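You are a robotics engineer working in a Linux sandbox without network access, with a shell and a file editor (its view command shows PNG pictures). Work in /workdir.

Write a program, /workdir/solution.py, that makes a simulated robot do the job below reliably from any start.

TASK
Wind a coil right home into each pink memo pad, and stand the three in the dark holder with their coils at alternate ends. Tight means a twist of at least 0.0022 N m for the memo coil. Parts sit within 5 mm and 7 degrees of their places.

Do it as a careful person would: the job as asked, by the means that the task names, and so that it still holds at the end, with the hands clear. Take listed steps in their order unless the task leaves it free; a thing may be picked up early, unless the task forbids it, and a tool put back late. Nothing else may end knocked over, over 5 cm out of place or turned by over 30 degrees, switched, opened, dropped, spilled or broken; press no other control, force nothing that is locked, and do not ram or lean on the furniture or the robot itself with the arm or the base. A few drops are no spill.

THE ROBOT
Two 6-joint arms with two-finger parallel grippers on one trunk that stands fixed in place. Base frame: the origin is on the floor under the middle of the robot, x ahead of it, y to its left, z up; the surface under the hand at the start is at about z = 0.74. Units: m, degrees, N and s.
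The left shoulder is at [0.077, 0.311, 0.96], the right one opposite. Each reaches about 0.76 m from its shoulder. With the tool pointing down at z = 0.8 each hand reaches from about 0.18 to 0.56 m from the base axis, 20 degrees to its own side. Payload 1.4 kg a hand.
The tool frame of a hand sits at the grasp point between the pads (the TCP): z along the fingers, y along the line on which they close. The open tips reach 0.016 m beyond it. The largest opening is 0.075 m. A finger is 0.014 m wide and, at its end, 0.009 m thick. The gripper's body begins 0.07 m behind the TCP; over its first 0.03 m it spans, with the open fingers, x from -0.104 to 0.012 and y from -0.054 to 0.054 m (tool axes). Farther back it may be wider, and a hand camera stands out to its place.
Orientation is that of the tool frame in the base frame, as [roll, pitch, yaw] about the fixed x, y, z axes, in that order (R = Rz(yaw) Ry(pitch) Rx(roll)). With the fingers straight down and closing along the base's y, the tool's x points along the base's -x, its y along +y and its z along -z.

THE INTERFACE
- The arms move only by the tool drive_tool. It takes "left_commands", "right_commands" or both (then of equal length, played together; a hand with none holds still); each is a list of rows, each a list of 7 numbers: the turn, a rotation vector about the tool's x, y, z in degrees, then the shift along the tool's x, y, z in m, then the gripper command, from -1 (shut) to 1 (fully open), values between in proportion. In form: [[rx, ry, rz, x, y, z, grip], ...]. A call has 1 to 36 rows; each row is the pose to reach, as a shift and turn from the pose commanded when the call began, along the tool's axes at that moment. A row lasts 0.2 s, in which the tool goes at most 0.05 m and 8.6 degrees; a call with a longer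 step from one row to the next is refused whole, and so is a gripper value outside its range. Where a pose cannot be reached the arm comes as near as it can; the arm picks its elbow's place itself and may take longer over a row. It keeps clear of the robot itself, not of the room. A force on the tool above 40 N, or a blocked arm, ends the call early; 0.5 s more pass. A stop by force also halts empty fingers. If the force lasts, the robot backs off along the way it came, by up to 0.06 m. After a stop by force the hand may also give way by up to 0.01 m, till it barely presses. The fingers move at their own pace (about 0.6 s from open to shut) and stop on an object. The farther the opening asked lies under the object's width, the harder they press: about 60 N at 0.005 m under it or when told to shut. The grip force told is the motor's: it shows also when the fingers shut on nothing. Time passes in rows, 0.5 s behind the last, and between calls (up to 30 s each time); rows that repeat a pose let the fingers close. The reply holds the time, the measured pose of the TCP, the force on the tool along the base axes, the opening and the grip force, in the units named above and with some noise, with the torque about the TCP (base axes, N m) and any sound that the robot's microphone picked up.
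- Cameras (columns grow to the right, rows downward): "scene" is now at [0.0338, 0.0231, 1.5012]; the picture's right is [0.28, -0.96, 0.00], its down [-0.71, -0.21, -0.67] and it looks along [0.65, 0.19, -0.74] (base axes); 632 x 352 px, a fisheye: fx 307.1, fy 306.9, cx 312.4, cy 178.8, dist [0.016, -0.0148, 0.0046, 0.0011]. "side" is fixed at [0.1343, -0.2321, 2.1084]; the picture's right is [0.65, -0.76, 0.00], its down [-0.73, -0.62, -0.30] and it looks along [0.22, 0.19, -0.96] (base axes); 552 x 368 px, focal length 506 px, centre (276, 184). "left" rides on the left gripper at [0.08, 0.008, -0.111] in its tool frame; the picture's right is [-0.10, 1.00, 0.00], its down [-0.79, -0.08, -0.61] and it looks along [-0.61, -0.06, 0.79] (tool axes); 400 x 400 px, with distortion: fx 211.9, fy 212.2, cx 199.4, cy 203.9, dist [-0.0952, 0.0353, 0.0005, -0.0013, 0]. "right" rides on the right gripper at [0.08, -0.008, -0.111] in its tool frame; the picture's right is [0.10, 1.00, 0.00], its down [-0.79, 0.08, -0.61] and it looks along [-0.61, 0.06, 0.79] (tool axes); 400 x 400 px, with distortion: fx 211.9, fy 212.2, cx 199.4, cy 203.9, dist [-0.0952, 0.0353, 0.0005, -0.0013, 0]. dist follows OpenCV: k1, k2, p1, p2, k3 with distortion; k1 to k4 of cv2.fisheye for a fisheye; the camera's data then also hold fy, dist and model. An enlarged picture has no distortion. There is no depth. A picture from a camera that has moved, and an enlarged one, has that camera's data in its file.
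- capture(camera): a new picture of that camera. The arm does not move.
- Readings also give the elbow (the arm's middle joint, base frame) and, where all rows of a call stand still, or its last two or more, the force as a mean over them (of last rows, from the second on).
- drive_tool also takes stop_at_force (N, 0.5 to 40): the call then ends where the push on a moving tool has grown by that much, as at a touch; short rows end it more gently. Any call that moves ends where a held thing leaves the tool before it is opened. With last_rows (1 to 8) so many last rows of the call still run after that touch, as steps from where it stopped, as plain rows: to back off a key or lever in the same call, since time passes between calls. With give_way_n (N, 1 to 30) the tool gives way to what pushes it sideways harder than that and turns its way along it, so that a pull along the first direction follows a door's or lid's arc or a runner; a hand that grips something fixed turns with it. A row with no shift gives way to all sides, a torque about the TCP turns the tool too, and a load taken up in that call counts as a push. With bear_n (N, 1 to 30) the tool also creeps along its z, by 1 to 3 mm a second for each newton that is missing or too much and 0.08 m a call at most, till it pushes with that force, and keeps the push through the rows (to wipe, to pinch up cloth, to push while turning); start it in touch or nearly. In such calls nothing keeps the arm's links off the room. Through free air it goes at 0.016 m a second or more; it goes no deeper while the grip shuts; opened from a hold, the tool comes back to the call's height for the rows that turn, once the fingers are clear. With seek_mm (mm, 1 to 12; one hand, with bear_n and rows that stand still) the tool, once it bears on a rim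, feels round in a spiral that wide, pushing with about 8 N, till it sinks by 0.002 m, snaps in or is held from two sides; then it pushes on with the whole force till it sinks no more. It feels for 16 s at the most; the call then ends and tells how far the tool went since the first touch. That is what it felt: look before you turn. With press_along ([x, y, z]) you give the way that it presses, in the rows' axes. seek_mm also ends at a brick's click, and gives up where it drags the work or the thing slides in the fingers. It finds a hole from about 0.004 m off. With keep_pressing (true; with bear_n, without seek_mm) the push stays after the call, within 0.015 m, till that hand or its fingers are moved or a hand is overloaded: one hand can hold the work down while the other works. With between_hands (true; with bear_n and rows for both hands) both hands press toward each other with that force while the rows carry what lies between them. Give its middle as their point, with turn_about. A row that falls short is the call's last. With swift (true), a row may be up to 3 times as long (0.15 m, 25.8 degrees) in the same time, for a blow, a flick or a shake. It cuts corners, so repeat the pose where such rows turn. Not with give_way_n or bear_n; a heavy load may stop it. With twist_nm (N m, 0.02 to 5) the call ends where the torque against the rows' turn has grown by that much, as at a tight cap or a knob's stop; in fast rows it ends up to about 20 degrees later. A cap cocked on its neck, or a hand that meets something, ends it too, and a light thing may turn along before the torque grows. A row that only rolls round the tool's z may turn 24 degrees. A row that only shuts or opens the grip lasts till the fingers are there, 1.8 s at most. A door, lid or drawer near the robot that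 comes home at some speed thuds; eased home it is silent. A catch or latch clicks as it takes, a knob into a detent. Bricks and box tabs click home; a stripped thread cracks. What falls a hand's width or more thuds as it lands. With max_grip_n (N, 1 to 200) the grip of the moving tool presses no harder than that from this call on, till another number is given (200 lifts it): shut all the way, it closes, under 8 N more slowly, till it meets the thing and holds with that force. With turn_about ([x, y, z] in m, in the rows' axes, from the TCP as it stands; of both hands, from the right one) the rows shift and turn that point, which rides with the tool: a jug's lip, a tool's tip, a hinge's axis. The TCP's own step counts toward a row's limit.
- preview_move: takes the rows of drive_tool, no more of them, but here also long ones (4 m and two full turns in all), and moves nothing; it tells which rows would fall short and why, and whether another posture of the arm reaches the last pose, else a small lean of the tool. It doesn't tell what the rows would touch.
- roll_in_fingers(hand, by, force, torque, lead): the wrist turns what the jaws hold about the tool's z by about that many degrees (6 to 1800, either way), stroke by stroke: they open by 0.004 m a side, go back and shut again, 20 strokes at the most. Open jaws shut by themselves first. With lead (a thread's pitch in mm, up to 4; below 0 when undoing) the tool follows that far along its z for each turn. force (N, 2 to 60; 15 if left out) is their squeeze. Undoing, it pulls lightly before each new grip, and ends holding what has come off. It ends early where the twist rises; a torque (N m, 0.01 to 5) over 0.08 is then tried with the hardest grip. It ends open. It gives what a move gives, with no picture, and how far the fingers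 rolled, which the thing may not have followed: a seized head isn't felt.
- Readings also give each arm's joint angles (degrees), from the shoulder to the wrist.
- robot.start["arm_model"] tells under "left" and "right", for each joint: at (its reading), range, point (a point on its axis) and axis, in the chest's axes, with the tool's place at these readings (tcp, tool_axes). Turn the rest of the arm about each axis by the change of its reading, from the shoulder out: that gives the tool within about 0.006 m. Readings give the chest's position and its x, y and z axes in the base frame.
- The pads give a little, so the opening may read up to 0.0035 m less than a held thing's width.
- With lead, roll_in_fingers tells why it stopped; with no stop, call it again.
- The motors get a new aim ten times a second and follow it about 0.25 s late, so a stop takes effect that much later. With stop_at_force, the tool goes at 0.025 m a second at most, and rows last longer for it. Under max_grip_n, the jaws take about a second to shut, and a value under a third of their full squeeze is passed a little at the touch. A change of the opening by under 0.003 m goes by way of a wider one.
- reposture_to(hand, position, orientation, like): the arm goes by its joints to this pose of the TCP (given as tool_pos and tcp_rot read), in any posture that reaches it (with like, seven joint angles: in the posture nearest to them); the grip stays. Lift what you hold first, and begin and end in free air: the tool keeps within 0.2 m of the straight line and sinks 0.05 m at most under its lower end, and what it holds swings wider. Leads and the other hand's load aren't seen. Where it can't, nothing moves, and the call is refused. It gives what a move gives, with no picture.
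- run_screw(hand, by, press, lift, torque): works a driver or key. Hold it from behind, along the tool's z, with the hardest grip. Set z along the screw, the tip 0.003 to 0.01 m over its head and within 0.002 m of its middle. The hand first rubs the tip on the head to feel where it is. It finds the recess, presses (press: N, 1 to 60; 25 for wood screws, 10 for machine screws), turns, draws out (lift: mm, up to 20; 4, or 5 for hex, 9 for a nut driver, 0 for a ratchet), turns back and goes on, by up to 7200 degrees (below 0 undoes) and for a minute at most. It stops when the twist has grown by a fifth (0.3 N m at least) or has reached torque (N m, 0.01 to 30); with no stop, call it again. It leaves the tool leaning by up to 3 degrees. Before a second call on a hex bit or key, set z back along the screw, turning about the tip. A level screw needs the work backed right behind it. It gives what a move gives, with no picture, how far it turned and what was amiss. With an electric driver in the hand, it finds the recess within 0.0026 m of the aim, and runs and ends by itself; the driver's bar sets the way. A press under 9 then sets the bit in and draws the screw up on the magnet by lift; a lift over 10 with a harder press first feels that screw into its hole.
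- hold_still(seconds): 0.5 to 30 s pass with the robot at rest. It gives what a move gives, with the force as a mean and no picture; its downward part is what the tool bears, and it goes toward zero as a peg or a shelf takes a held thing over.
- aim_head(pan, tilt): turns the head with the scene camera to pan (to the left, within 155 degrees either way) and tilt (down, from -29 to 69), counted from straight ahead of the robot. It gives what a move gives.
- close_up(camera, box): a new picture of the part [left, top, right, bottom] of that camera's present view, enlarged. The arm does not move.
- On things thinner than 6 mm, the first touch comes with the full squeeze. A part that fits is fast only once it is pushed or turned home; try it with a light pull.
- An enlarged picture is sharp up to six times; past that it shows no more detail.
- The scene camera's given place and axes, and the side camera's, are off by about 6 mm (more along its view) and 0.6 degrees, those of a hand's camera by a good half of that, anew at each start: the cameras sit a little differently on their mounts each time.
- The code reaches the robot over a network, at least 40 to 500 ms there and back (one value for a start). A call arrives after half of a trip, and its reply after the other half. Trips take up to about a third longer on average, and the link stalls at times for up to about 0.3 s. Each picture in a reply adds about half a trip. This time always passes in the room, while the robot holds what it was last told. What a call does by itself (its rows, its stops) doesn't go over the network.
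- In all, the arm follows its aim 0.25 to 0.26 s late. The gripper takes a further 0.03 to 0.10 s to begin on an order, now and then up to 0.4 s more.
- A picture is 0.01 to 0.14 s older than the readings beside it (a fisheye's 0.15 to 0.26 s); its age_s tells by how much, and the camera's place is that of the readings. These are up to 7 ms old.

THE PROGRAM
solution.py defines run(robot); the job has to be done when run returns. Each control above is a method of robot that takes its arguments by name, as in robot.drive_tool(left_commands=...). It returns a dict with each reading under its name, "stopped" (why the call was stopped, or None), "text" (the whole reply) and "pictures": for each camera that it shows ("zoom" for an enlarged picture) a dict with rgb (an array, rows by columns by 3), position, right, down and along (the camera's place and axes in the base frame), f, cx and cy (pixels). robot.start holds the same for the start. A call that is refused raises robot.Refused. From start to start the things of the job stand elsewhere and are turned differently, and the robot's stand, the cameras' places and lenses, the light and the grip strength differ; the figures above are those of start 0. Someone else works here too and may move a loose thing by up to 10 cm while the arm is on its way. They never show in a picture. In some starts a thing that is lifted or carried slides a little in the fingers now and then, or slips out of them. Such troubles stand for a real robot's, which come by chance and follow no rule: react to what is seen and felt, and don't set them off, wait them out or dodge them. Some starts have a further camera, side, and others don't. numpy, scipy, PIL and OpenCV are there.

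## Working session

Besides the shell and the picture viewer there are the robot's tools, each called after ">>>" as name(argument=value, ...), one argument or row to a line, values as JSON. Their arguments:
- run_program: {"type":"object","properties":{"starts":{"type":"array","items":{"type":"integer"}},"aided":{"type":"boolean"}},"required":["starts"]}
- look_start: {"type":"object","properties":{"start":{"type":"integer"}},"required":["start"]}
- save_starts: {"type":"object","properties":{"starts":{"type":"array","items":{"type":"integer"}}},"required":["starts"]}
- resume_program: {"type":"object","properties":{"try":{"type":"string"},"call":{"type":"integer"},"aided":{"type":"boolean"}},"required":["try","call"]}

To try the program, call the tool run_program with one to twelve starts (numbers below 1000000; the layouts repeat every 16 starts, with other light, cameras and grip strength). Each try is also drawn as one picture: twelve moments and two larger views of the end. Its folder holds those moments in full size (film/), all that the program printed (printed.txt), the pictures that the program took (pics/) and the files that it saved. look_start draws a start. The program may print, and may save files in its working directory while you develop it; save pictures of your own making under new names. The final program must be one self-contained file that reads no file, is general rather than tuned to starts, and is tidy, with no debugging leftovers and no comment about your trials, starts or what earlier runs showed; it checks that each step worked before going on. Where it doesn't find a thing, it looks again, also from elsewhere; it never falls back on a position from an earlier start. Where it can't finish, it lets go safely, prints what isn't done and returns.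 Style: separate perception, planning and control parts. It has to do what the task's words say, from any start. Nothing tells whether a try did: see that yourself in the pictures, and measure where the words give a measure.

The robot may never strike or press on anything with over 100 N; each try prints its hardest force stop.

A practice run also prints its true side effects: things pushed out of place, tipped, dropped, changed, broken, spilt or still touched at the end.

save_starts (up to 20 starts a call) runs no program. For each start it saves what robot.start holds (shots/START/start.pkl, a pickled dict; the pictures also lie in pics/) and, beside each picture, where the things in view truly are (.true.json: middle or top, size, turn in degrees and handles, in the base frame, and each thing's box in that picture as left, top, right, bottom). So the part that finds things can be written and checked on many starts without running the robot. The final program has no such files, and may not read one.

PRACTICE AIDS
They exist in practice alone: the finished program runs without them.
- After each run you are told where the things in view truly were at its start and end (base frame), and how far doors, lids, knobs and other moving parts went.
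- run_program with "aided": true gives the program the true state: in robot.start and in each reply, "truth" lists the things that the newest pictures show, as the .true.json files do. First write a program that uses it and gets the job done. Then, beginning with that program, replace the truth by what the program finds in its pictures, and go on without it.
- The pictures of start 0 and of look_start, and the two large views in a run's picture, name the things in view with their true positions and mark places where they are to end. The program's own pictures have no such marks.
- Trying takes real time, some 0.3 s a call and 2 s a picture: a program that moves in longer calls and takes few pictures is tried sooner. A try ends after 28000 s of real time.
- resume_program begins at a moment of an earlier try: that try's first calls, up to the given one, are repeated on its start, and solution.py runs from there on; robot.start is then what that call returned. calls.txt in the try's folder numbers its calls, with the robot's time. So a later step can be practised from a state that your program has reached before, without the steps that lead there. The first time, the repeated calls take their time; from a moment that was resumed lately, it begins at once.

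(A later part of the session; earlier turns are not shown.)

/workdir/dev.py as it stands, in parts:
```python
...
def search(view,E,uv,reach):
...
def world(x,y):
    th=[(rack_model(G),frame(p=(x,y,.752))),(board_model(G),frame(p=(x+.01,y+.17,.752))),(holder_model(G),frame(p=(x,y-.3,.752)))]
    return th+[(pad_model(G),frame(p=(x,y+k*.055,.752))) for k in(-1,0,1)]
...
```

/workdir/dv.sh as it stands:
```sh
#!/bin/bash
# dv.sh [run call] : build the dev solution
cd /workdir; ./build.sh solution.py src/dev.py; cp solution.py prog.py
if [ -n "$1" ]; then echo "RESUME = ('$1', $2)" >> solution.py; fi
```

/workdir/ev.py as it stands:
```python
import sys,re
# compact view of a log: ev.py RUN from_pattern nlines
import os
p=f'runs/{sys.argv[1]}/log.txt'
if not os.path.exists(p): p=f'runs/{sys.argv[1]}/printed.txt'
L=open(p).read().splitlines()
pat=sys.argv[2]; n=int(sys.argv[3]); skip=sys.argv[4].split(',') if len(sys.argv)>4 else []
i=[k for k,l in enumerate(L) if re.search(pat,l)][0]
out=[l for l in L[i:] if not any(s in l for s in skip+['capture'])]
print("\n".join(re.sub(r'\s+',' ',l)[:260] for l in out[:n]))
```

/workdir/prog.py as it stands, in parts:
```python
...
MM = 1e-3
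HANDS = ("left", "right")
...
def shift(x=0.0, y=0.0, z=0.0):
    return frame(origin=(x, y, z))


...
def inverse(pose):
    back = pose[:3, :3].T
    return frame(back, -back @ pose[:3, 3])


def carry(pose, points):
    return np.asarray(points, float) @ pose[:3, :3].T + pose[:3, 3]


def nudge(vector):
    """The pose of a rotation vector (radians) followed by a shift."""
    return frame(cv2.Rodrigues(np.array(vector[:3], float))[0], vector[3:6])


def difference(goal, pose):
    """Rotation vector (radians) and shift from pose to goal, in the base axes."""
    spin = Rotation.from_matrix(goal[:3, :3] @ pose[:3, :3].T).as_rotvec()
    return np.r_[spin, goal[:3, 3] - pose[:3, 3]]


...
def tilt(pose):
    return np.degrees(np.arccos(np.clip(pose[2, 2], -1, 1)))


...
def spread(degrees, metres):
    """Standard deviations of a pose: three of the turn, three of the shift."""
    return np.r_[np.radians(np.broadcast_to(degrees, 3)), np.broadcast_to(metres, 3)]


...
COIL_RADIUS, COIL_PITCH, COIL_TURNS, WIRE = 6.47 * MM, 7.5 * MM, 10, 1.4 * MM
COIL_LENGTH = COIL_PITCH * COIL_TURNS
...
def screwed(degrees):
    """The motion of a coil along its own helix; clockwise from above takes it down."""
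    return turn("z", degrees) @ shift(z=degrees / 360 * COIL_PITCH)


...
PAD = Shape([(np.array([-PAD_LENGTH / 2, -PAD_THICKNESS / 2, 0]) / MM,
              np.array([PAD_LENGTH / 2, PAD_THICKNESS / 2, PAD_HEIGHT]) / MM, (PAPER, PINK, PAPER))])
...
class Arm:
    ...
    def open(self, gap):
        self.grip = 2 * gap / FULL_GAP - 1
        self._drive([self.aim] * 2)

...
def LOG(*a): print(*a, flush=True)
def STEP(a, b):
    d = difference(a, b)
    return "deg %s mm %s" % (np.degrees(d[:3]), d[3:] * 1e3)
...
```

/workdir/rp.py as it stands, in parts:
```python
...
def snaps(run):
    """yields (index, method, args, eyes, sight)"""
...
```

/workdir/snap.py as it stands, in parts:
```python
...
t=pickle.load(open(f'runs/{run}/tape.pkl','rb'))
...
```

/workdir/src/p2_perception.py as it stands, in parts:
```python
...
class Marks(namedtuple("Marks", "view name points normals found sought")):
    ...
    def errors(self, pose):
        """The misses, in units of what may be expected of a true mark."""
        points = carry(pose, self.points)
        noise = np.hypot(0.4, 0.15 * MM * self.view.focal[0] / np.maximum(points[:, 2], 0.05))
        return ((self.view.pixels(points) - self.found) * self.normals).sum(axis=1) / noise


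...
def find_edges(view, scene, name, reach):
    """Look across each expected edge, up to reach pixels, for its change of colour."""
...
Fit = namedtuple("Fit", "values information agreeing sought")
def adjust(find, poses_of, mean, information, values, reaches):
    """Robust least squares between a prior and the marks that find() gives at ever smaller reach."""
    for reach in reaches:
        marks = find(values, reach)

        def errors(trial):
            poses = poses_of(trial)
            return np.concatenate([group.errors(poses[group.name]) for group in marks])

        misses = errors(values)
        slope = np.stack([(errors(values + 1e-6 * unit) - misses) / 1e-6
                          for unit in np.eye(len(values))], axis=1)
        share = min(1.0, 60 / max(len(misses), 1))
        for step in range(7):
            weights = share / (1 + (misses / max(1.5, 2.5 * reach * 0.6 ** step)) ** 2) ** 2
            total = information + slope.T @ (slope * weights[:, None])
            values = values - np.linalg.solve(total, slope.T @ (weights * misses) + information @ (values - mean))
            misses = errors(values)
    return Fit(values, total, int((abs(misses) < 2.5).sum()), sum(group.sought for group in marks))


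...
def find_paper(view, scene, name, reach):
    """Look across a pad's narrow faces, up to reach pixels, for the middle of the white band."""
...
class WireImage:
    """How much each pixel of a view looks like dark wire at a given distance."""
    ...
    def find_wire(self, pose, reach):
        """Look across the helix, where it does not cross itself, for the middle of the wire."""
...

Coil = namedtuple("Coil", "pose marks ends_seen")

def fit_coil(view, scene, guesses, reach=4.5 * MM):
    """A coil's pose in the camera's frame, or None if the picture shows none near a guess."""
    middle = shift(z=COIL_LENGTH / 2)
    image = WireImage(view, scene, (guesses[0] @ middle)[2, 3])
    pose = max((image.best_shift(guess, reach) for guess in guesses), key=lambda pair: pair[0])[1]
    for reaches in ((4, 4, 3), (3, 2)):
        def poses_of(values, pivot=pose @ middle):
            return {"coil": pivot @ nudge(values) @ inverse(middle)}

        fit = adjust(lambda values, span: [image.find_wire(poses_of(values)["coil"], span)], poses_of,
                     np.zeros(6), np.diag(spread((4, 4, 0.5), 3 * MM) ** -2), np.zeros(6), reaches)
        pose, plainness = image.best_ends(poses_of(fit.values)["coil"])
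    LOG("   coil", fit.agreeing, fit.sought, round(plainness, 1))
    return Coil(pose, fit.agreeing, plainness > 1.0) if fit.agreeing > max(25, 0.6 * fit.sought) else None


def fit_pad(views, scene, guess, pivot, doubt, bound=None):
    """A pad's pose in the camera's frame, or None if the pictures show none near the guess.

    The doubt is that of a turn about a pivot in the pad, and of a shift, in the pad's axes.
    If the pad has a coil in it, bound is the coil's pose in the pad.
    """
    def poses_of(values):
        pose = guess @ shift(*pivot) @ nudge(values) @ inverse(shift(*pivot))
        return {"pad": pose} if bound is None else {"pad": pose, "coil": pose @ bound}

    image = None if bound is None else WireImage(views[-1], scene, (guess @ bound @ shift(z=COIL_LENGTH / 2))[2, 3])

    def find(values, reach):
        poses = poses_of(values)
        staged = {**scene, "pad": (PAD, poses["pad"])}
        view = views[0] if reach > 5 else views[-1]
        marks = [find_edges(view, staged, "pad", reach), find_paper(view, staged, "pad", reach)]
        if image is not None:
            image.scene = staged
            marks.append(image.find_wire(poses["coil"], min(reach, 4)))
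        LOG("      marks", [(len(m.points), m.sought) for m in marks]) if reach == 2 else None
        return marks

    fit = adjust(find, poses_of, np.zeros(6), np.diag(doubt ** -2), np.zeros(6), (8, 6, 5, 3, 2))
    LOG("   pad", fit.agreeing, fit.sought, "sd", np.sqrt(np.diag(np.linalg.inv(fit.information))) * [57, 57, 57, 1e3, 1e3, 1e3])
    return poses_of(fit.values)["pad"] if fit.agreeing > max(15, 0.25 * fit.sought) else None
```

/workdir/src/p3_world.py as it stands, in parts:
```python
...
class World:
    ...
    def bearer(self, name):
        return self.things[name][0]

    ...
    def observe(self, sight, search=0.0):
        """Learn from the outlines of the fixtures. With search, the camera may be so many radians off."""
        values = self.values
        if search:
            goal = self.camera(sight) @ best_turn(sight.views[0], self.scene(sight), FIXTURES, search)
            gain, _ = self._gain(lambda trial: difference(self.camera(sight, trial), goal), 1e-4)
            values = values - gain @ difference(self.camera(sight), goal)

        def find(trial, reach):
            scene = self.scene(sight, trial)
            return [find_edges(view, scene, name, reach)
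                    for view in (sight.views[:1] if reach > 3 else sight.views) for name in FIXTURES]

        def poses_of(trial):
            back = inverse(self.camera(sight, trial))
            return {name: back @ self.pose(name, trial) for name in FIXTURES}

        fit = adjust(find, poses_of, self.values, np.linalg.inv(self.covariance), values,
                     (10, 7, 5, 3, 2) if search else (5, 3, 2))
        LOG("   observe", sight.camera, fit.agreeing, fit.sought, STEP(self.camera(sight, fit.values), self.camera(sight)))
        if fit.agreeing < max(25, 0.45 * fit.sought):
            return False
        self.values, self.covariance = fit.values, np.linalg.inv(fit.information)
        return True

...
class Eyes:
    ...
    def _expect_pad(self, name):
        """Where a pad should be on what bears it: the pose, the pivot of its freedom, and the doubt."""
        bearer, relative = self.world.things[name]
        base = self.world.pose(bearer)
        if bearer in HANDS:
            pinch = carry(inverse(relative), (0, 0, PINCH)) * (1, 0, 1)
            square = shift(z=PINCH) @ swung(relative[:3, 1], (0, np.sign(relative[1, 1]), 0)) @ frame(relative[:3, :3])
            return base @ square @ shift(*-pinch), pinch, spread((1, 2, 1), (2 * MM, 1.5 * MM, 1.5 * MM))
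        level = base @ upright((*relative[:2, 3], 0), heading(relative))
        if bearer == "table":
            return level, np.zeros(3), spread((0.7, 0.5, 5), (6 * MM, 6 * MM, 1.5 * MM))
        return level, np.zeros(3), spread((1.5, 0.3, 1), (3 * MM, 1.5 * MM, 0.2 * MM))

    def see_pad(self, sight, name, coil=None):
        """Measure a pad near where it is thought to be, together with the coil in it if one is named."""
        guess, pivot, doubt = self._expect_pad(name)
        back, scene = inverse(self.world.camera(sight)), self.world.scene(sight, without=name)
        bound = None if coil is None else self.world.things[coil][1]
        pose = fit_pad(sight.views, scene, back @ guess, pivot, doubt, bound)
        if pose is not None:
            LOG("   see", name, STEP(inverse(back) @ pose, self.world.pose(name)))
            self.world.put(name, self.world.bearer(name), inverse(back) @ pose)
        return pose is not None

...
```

```bash
cd /workdir; python3 - <<'EOF'
import re
for s in range(12):
    L=open(f'runs/018_start{s}/printed.txt').read().splitlines()
    out=[]
    for l in L:
        m=re.search(r'see (coil \d|pad \d) deg \[(.*?)\] mm \[(.*?)\]',l)
        if m:
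            d=[float(x) for x in m[2].split()]; v=[float(x) for x in m[3].split()]
            if max(map(abs,v))>2.6 or max(map(abs,d[:2]))>2.2: out.append(f"{m[1]} {[round(x) for x in d]}{[round(x) for x in v]}")
    print(s,len([l for l in L if 'entry' in l]),len([l for l in L if ' ends' in l]),'; '.join(out).replace(', ',','))
EOF
grep -h "entry" runs/018_start8/printed.txt
```

```text
0 3 7 pad 2 [0,0,-1][3,-1,0]; pad 2 [0,1,0][0,4,-1]
1 3 9 coil 1 [0,0,0][1,1,-3]; pad 1 [0,0,-1][-3,-1,0]
2 2 9 pad 2 [0,0,1][-5,-1,0]; pad 3 [0,0,1][-4,-1,0]
3 3 12 
4 3 3 
5 0 0 
6 3 6 coil 3 [0,0,10][1,0,3]
7 3 8 pad 1 [0,0,-1][-5,-3,0]
8 3 4 pad 3 [0,0,0][-3,1,0]; pad 3 [1,1,0][-1,1,3]; pad 3 [0,1,0][-1,-1,3]; pad 3 [-1,0,0][0,0,-5]
9 3 8 coil 2 [-1,0,0][0,0,3]
10 3 7 
11 1 5 
   entry [-7.13 -0.38 11.7 ]
   entry [-5.55  0.4  12.06]
   entry [-5.97  0.66 14.62]
```

```bash
cd /workdir; for s in 0 1 3 4 6 7 8 9 10; do echo -n "$s: "; grep -h -E "in slot| down " runs/018_start$s/printed.txt | sed 's/in slot deg \[.*\] mm/S/; s/  */ /g' | tr '\n' ' '; echo; done; python3 ev.py 018_start3 "take pad 1 right" 70 marks,settle,observe,close_up,drive | sed 's/truth pad \([^;]*\);.*/T \1/' | head -34 | cut -c1-120
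```

```text
0:  down [-2.93 0.29 0.5 ]  S [-2.63 -0.85 -0. ]  down [-2.55 0.49 -0.26]  S [-1.69 -0.26 -0.05]  down [-0.33 0.05 0.36]  S [ 1.41 -0.13 0.05] 
1:  down [-1.85 0.13 -0.2 ]  S [-1.99 0.2 0.01]  down [-1.97 -0.83 -0.23]  S [-1.35 -0.61 -0.04]  down [-1.32 0.03 -0.56]  S [ 1.56 -0.55 0.02] 
3:  down [-1.98 0.24 -0.06]  S [-2.03 0.69 0.03]  down [-3.36 -0.17 -0.57]  S [-3.01 0.06 0.05]  down [-0.93 0.9 0.12]  S [ 1.49 -0.33 0.04] 
4:  down [-1.13 0.56 0.21]  S [-1.36 0.62 0.01]  down [-1.21 -0.46 -0.41]  S [-1.24 0.05 -0.07]  down [-2.08 0.6 -0.07]  S [ 2.02 -0.12 0.02] 
6:  down [-1.28 0.96 1. ]  S [-1. 0.46 0.02]  down [-2.66 0.48 0.02]  S [-2.75 0.22 0.01]  down [-2.28 0.62 0.22]  S [ 3.11 -0.39 0.02] 
7:  down [-0.66 1.49 0.28]  S [-0.91 0.39 -0.06]  down [-2.17 0.12 -0. ]  S [-2.19 0.48 -0.01]  down [-0.7 0.77 -0.59]  S [ 2.43 -0.33 0.01] 
8:  down [0.59 0.37 0.01]  S [0.13 0.71 0.05]  down [-4.95 0.31 5.38]  S [-4.47 0.12 0.01]  down [-1.21 1.41 -0.18]  S [2.77 0.13 0.07] 
9:  down [-1.62 0.6 -0.28]  S [-1.93 0.55 -0.04]  down [-0.17 0.23 -0.62]  S [-0.47 -0.11 -0.05]  down [-1.58 -0.23 -0.42]  S [1.33 0.42 0. ] 
10:  down [-2.04 -0.14 0.02]  S [-2.57 -0.15 0. ]  down [-0.6 -0.74 0.31]  S [-0.72 -0.95 -0.04]  down [-1.07 0.41 -0.14]  S [ 0.68 -0.31 -0.04] 
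take pad 1 right [ 0. 0. 0.04 -0. 10. 0. ]
 T [0.35, 0.015, 0.769] y-60.0 t0 f0.74
 pad 170 225 sd [0.14 0.14 0.07 0.25 0.14 0.35]
 see pad 1 deg [ 0.76 -0.11 -0.16] mm [-1.41 0.82 2.28]
 T [0.505, -0.207, 0.81] y0.0 t0 f0.781
 pad 87 214 sd [0.14 0.29 0.22 0.44 0.16 0.98]
 see pad 1 deg [-0.14 1.1 -0. ] mm [ 0.06 -1.47 0.14]
 centre_on right [-0.52]
 T [0.506, -0.206, 0.804] y0.0 t1 f0.774
 pad 89 205 sd [0.12 0.31 0.16 0.47 0.11 1. ]
 see pad 1 deg [-0.08 -0.17 0.23] mm [ 0.13 0.06 -0.01]
 ends [-28.09 -1.25 23.61 38.91 -1.09 23.61]
 T [0.506, -0.205, 0.805] y0.0 t1 f0.774
 pad 88 194 sd [0.13 0.31 0.11 0.51 0.09 1.11]
 see pad 1 deg [0.26 0.02 0.26] mm [ 0.19 0.41 -0.3 ]
 ends [-26.96 -0.38 23.96 40.04 0.14 24.12]
 entry [-4.46 -0.14 13.19]
 T [0.507, -0.205, 0.794] y0.0 t2 f0.764
 pad 75 196 sd [0.14 0.29 0.18 0.45 0.13 0.97]
 see pad 1 deg [-0.06 0.16 -0.65] mm [-0.05 -0.46 -0.13]
 T [0.51, -0.204, 0.783] y0.0 t1 f0.753
 pad 65 167 sd [0.17 0.38 0.19 0.56 0.14 1.22]
 see pad 1 deg [0.27 0.01 0.03] mm [-0.07 0.3 -0.16]
 low [-1.98 0.67 2.98]
 down [-1.98 0.24 -0.06]
 T [0.51, -0.204, 0.781] y0.0 t0 f0.752
 pad 100 194 sd [0.17 0.27 0.09 0.23 0.17 0.2 ]
 see pad 1 deg [-0.19 0.1 0.31] mm [-0.05 0.45 0.09]
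 in slot deg [0.4 0.08 0.17] mm [-2.03 0.69 0.03]
passing [0.35 0.02 0.74] -59.99999999999999
take pad 3 left [ 0. 0. 0.04 -0. 10. 0. ]
 T [0.51, -0.204, 0.781] y0.0 t0 f0.752
 pad 149 226 sd [0.13 0.13 0.07 0.18 0.13 0.17]
 see pad 3 deg [ 0.33 -0.12 0.31] mm [-0.51 0.01 0.06]
```

```bash
cd /workdir; for s in 3 7 8 2; do echo "== $s"; python3 - <<EOF
import re
L=open('runs/018_start$s/printed.txt').read().splitlines()
idx=[i for i,l in enumerate(L) if l.startswith('bind') or l.startswith('take pad 1')][1:4]
for i in idx:
    c=[l for l in L[:i] if 'coil on thread' in l][-3:]
    m=[l for l in L[:i] if re.match(r'   coil \d',l)][-3:]
    print(' | '.join(re.sub(r'\s+',' ',a.replace('coil on thread','')+b) for a,b in zip(c,m)))
EOF
done;  python3 ev.py 018_start3 "take pad 1 left" 40 settle,observe,close_up,drive | sed 's/truth pad \([^;]*\);.*/T \1/' | head -17 | cut -c1-120
```

```text
== 3
 deg [ 0.27 -0.3 170.88] mm [-0.5 -0.31 5.49] coil 94 94 4.2 |  deg [ 0.39 0.11 21.89] mm [-0.55 -0.3 2.14] coil 71 73 0.8 |  deg [ 0.33 0.12 21.89] mm [-0.52 -0.26 2.29] coil 74 78 1.0
 deg [ -0.16 0.33 -169.65] mm [-0.49 -0.44 5.75] coil 97 97 4.8 |  deg [ 0.27 0.18 18.97] mm [-0.41 -0.04 2.52] coil 79 81 -0.2 |  deg [ 0.1 0.29 -41.03] mm [-0.51 -0.12 1.2 ] coil 88 91 0.8
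 deg [ -0.26 0.24 -179.64] mm [-0.55 -0.14 5.9 ] coil 93 94 4.5 |  deg [ 0.21 0.11 21.43] mm [-0.45 -0.05 2.56] coil 72 77 -0.1 |  deg [ 0.15 0.03 -38.57] mm [-0.3 -0.17 1.22] coil 78 83 0.7
== 7
 deg [ -0.18 0.31 -48.77] mm [-0.53 -0.22 8.73] coil 103 108 3.0 |  deg [ 0.26 0.18 101.24] mm [-0.56 -0.29 4.1 ] coil 85 85 5.0 |  deg [ 0.17 0.29 18.77] mm [-0.59 -0.06 2.52] coil 77 77 0.8
 deg [ 0.3 0.09 140.53] mm [-0.32 -0.11 5.25] coil 100 106 4.7 |  deg [ 0.03 0.19 -36.87] mm [-0.23 -0.01 1.51] coil 86 91 0.6 |  deg [ -0.07 0.1 -36.87] mm [-0.08 -0.01 1.65] coil 91 98 0.4
 deg [ 0.18 0.13 120.4 ] mm [-0.17 0.02 4.99] coil 98 103 4.7 |  deg [ -0.02 0.13 -34.49] mm [-0.25 -0.07 1.54] coil 93 98 1.1 |  deg [ -0.16 0.17 -34.49] mm [0.05 0.2 2.02] coil 90 99 1.8
== 8
 deg [ 0.08 -0.08 150.53] mm [-0.07 -0.05 5.46] coil 94 99 5.0 |  deg [ 0.17 0.07 22.66] mm [-0.17 -0.03 2.71] coil 80 84 0.4 |  deg [ 0.11 -0.03 22.67] mm [-0.05 -0.06 2.68] coil 79 84 0.0
 deg [ -0. 0.03 -169.53] mm [-0.1 -0.08 6.17] coil 94 100 4.2 |  deg [ 0.01 -0.08 -41.07] mm [0.16 0.07 1.49] coil 85 92 0.9 |  deg [ 0.17 -0.1 -41.07] mm [0.16 0.04 1.33] coil 89 95 1.4
 deg [ -0.37 -0.06 -170.27] mm [-0.19 0.04 6.46] coil 94 100 5.0 |  deg [ 0.03 0.25 -35.97] mm [-0.27 0.13 1.59] coil 84 90 0.6 |  deg [ -0.02 0.08 -35.97] mm [-0.09 0.07 1.61] coil 81 87 0.6
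== 2
 deg [ -0.34 0.02 -179.58] mm [-0.37 -0.15 5.87] coil 91 96 5.0 |  deg [ 0.15 -0.04 23. ] mm [-0.19 -0.12 2.37] coil 71 75 1.4 |  deg [ 0.2 0.06 23. ] mm [-0.29 -0.07 2.4 ] coil 71 75 1.2
 deg [ 0.39 0.11 179.48] mm [-0.1 -0. 6.19] coil 87 92 5.0 |  deg [ -0.05 0.11 -43.41] mm [0.11 0.12 1.58] coil 78 81 0.8 |  deg [ 0.03 -0.03 -43.41] mm [-0.04 -0.07 1.28] coil 77 82 0.6
 deg [ -0.35 -0.11 -170.37] mm [-0.13 0.04 6.54] coil 89 94 4.4 |  deg [ -0.03 0.14 -40.01] mm [-0.04 0.12 1.64] coil 80 87 2.0 |  deg [ 0.08 -0.02 -40.01] mm [0.13 0.14 1.67] coil 79 88 0.3
take pad 1 left [ 0. 0. 0.04 -0. 10. 0. ]
 T [0.514, 0.075, 0.781] y-1.0 t0 f0.752
 marks [(38, 91), (65, 95), (51, 54)]
 pad 154 240 sd [0.19 0.13 0.07 0.19 0.19 0.17]
 see pad 1 deg [-0.06 0.07 0.03] mm [-0.42 0.62 0.04]
 T [0.35, 0.016, 0.775] y-59.0 t0 f0.745
 marks [(8, 51), (42, 95), (69, 74)]
 pad 118 220 sd [0.12 0.3 0.11 0.35 0.1 0.81]
 see pad 1 deg [-0.27 0.17 -0.04] mm [-0.68 0.41 0.53]
 T [0.35, 0.015, 0.769] y-60.0 t0 f0.74
 marks [(33, 85), (71, 95), (43, 44)]
 pad 147 224 sd [0.14 0.13 0.07 0.24 0.13 0.33]
 see pad 1 deg [0.07 0.33 0.61] mm [-0.28 -0.7 0.05]
take pad 1 right [ 0. 0. 0.04 -0. 10. 0. ]
 T [0.35, 0.015, 0.769] y-60.0 t0 f0.74
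 marks [(52, 80), (72, 95), (48, 50)]
 pad 170 225 sd [0.14 0.14 0.07 0.25 0.14 0.35]
```

```bash
cd /workdir; (python3 snap.py 018_start3 & python3 snap.py 018_start8; wait); python3 - <<'EOF'
p='src/p2_perception.py'; s=open(p).read()
a=s.index('def fit_pad(')
s=s[:a]+'''def fit_pad(views, scene, guesses, pivot, doubt, bound=None):
    """A pad's pose in the camera's frame, or None if the pictures show none near the guesses.

    The doubt is that of a turn about a pivot in the pad, and of a shift, in the pad's axes.
    If the pad has a coil in it, bound is the coil's pose in the pad. The first guess is favoured.
    """
    if bound is not None:
        image = WireImage(views[-1], scene, (guesses[0] @ bound @ shift(z=COIL_LENGTH / 2))[2, 3])

    def fit_from(guess):
        def poses_of(values):
            pose = guess @ shift(*pivot) @ nudge(values) @ inverse(shift(*pivot))
            return {"pad": pose} if bound is None else {"pad": pose, "coil": pose @ bound}

        def find(values, reach):
            poses = poses_of(values)
            staged = {**scene, "pad": (PAD, poses["pad"])}
            view = views[0] if reach > 5 else views[-1]
            marks = [find_edges(view, staged, "pad", reach), find_paper(view, staged, "pad", reach)]
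            if bound is not None:
                image.scene = staged
                marks.append(image.find_wire(poses["coil"], min(reach, 4)))
            return marks

        fit = adjust(find, poses_of, np.zeros(6), np.diag(doubt ** -2), np.zeros(6), (8, 6, 5, 3, 2))
        missing_wire = (fit.sought - fit.agreeing)[2:].sum()
        LOG("      fit", fit.agreeing, fit.sought, STEP(inverse(guesses[0]) @ poses_of(fit.values)["pad"], np.eye(4)))
        if fit.agreeing.sum() < max(15, 0.25 * fit.sought.sum()):
            return -np.inf, None
        return fit.agreeing.sum() - 2 * missing_wire + 4 * (guess is guesses[0]), poses_of(fit.values)["pad"]

    return max(map(fit_from, guesses), key=lambda pair: pair[0])[1]
'''
s=s.replace('''    return Fit(values, total, int((abs(misses) < 2.5).sum()), sum(group.sought for group in marks))''',
'''    poses = poses_of(values)
    agreeing = [(abs(group.errors(poses[group.name])) < 2.5).sum() for group in marks]
    return Fit(values, total, np.array(agreeing), np.array([group.sought for group in marks]))''')
s=s.replace('''    return Coil(pose, fit.agreeing, plainness > 1.0) if fit.agreeing > max(25, 0.6 * fit.sought) else None''',
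'''    return Coil(pose, plainness > 1.0) if fit.agreeing[0] > max(25, 0.6 * fit.sought[0]) else None''')
s=s.replace('"pose marks ends_seen"','"pose ends_seen"')
open(p,'w').write(s)
p='src/p3_world.py'; s=open(p).read()
s=s.replace("if fit.agreeing < max(25, 0.45 * fit.sought):","if fit.agreeing.sum() < max(25, 0.45 * fit.sought.sum()):").replace('LOG("   observe", sight.camera, fit.agreeing, fit.sought,','LOG("   observe", sight.camera, fit.agreeing.sum(), fit.sought.sum(),')
s=s.replace('''        pose = fit_pad(sight.views, scene, back @ guess, pivot, doubt, bound)''','''        slides = [(0, 0)]
        if coil is not None:
            slides = product((0, 3, -3), (0, -3.75, -7.5, -11, 3.75) if self.world.bearer(name) in HANDS else (0,))
        guesses = [back @ guess @ shift(x=x * MM, z=z * MM) for x, z in slides]
        pose = fit_pad(sight.views, scene, guesses, pivot, doubt, bound)''')
s=s.replace("spread((1, 2, 1), (2 * MM, 1.5 * MM, 1.5 * MM))","spread(1, (2 * MM, 1.5 * MM, 2 * MM))")
open(p,'w').write(s)
EOF
./dv.sh; cat > ts4.py <<'EOF'
from rp import *
import time
run=sys.argv[1]; want=[int(x) for x in sys.argv[2:]]
for i,m,a,make in snaps(run):
    if m!='see_pad' or len(a)<2 or (want and i not in want): continue
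    e,s,truth=make(); w=e.world; pad,coil=a
    b=w.things[coil][1]; w.things[coil]=(pad,b@screwed((2.6e-3-b[2,3])/COIL_PITCH*360))
    g=w.pose(pad); t0=time.time()
    with contextlib.redirect_stdout(sys.stdout if want else io.StringIO()): ok=e.see_pad(s,pad,coil)
    tp=min([t for t in truth if 'pad' in t['name']],key=lambda t:np.linalg.norm(np.array(t['centre'])-carry(w.pose(pad),(0,0,.029))+[0,0.008,0]))
    print(run[4:],i,pad,w.bearer(pad),ok,'moved',np.round(difference(w.pose(pad),g)[3:]*1e3,1),'truth-est',np.round((np.array(tp['centre'])-carry(w.pose(pad),(0,0,.029)))*1e3,1),'tilt',tp['tilt'],round(tilt(w.pose(pad)),1),'%.1fs'%(time.time()-t0))
EOF
python3 ts4.py 018_start11 405 | cut -c1-120;  python3 ts4.py 018_start7 471 | cut -c1-120
```

```text
      fit [12 31 56] [62 84 80] deg [-0.19 -0.32  0.45] mm [-0.19  0.11  0.22]
      fit [10 25 62] [60 85 86] deg [-0.43  0.5   0.39] mm [ 0.04 -0.3  -1.85]
      fit [12 43 68] [61 88 78] deg [-0.38  0.09  0.14] mm [-0.04 -0.4  -8.38]
      fit [12 43 68] [61 88 78] deg [-0.37  0.14  0.15] mm [ 0.   -0.4  -8.56]
      fit [10 21 45] [60 79 81] deg [-0.37  0.48  0.96] mm [0.08 0.22 5.69]
      fit [ 5 23 32] [54 81 66] deg [-1.67  1.01 -0.19] mm [ 1.01 -1.03  2.71]
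      fit [12 29 37] [59 84 66] deg [-0.88 -1.36  0.59] mm [ 4.79 -0.98 -3.87]
      fit [11 28 62] [61 85 87] deg [-0.39  0.98  0.32] mm [ 0.24 -0.4  -3.18]
      fit [13 46 44] [62 85 63] deg [-0.74 -1.61  0.49] mm [ 3.7  -0.77 -9.3 ]
      fit [ 9 23 45] [60 79 82] deg [-0.31  0.48  0.97] mm [0.12 0.27 5.64]
      fit [ 7 40 67] [61 86 79] deg [-0.12 -1.51 -0.04] mm [-0.4   0.25 -4.27]
      fit [ 9 42 71] [61 87 80] deg [ 0.01 -0.8   0.01] mm [-0.13  0.19 -6.25]
      fit [12 44 44] [61 90 71] deg [ 0.31  0.44 -0.28] mm [-2.26  0.51 -6.24]
      fit [10 43 52] [64 95 80] deg [-0.53 -0.53 -0.52] mm [ -0.54  -1.03 -13.61]
      fit [11 25 57] [62 84 81] deg [-0.12 -0.39  0.44] mm [-0.19  0.19  0.36]
   see pad 3 deg [-0.79 -0.23  0.15] mm [-0.3  -0.02 -6.25]
start11 405 pad 3 left True moved [-0.3 -0.  -6.3] truth-est [ 7.5  0.5 -1.1] tilt 0 0.8 2.3s
      fit [54 68  6] [59 87 18] deg [ 0.05 -0.6  -0.13] mm [-2.38 -0.43 -2.18]
      fit [54 65 14] [60 85 14] deg [-0.14  0.28 -0.17] mm [-1.49 -0.23  1.2 ]
      fit [54 68  7] [59 88 18] deg [ 0.08 -0.62 -0.17] mm [-2.71 -0.45 -2.81]
      fit [49 72 11] [62 95 20] deg [ 0.65 -2.78  0.62] mm [-1.52 -0.8  -9.8 ]
      fit [54 65 14] [60 85 14] deg [-0.15  0.17 -0.17] mm [-1.36 -0.21  1.34]
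      fit [54 68  8] [59 88 20] deg [ 0.09 -0.65 -0.08] mm [-2.19 -0.41 -2.25]
      fit [51 70 11] [61 95 17] deg [ 0.42 -2.36  0.46] mm [-0.45 -0.51 -5.05]
      fit [49 73 10] [62 95 21] deg [ 0.68 -3.15  0.8 ] mm [-0.22 -0.69 -8.99]
      fit [42 42  5] [64 95  7] deg [ 0.5  -2.17  1.13] mm [  0.08  -0.85 -12.5 ]
      fit [54 65 14] [60 85 14] deg [-0.14  0.19 -0.17] mm [-1.34 -0.21  1.36]
      fit [54 65 14] [60 85 14] deg [-0.15  0.21 -0.18] mm [-1.45 -0.22  1.25]
      fit [54 68  6] [59 87 18] deg [ 0.07 -0.7  -0.18] mm [-2.65 -0.44 -2.7 ]
      fit [52 70 17] [61 91 25] deg [ 0.39 -1.36 -0.11] mm [-4.41 -0.76 -7.71]
      fit [49 69 11] [62 95 21] deg [ 0.69 -2.74  0.43] mm [ -2.63  -0.85 -10.45]
      fit [53 63  5] [57 83 12] deg [-0.33  0.96 -0.16] mm [-0.32 -0.02  4.89]
   see pad 2 deg [ 0.08 -0.28 -0.14] mm [1.47 0.63 1.21]
start7 471 pad 2 right True moved [1.5 0.6 1.2] truth-est [ 8.1 -9.4  0.7] tilt 1 0.7 2.3s
```

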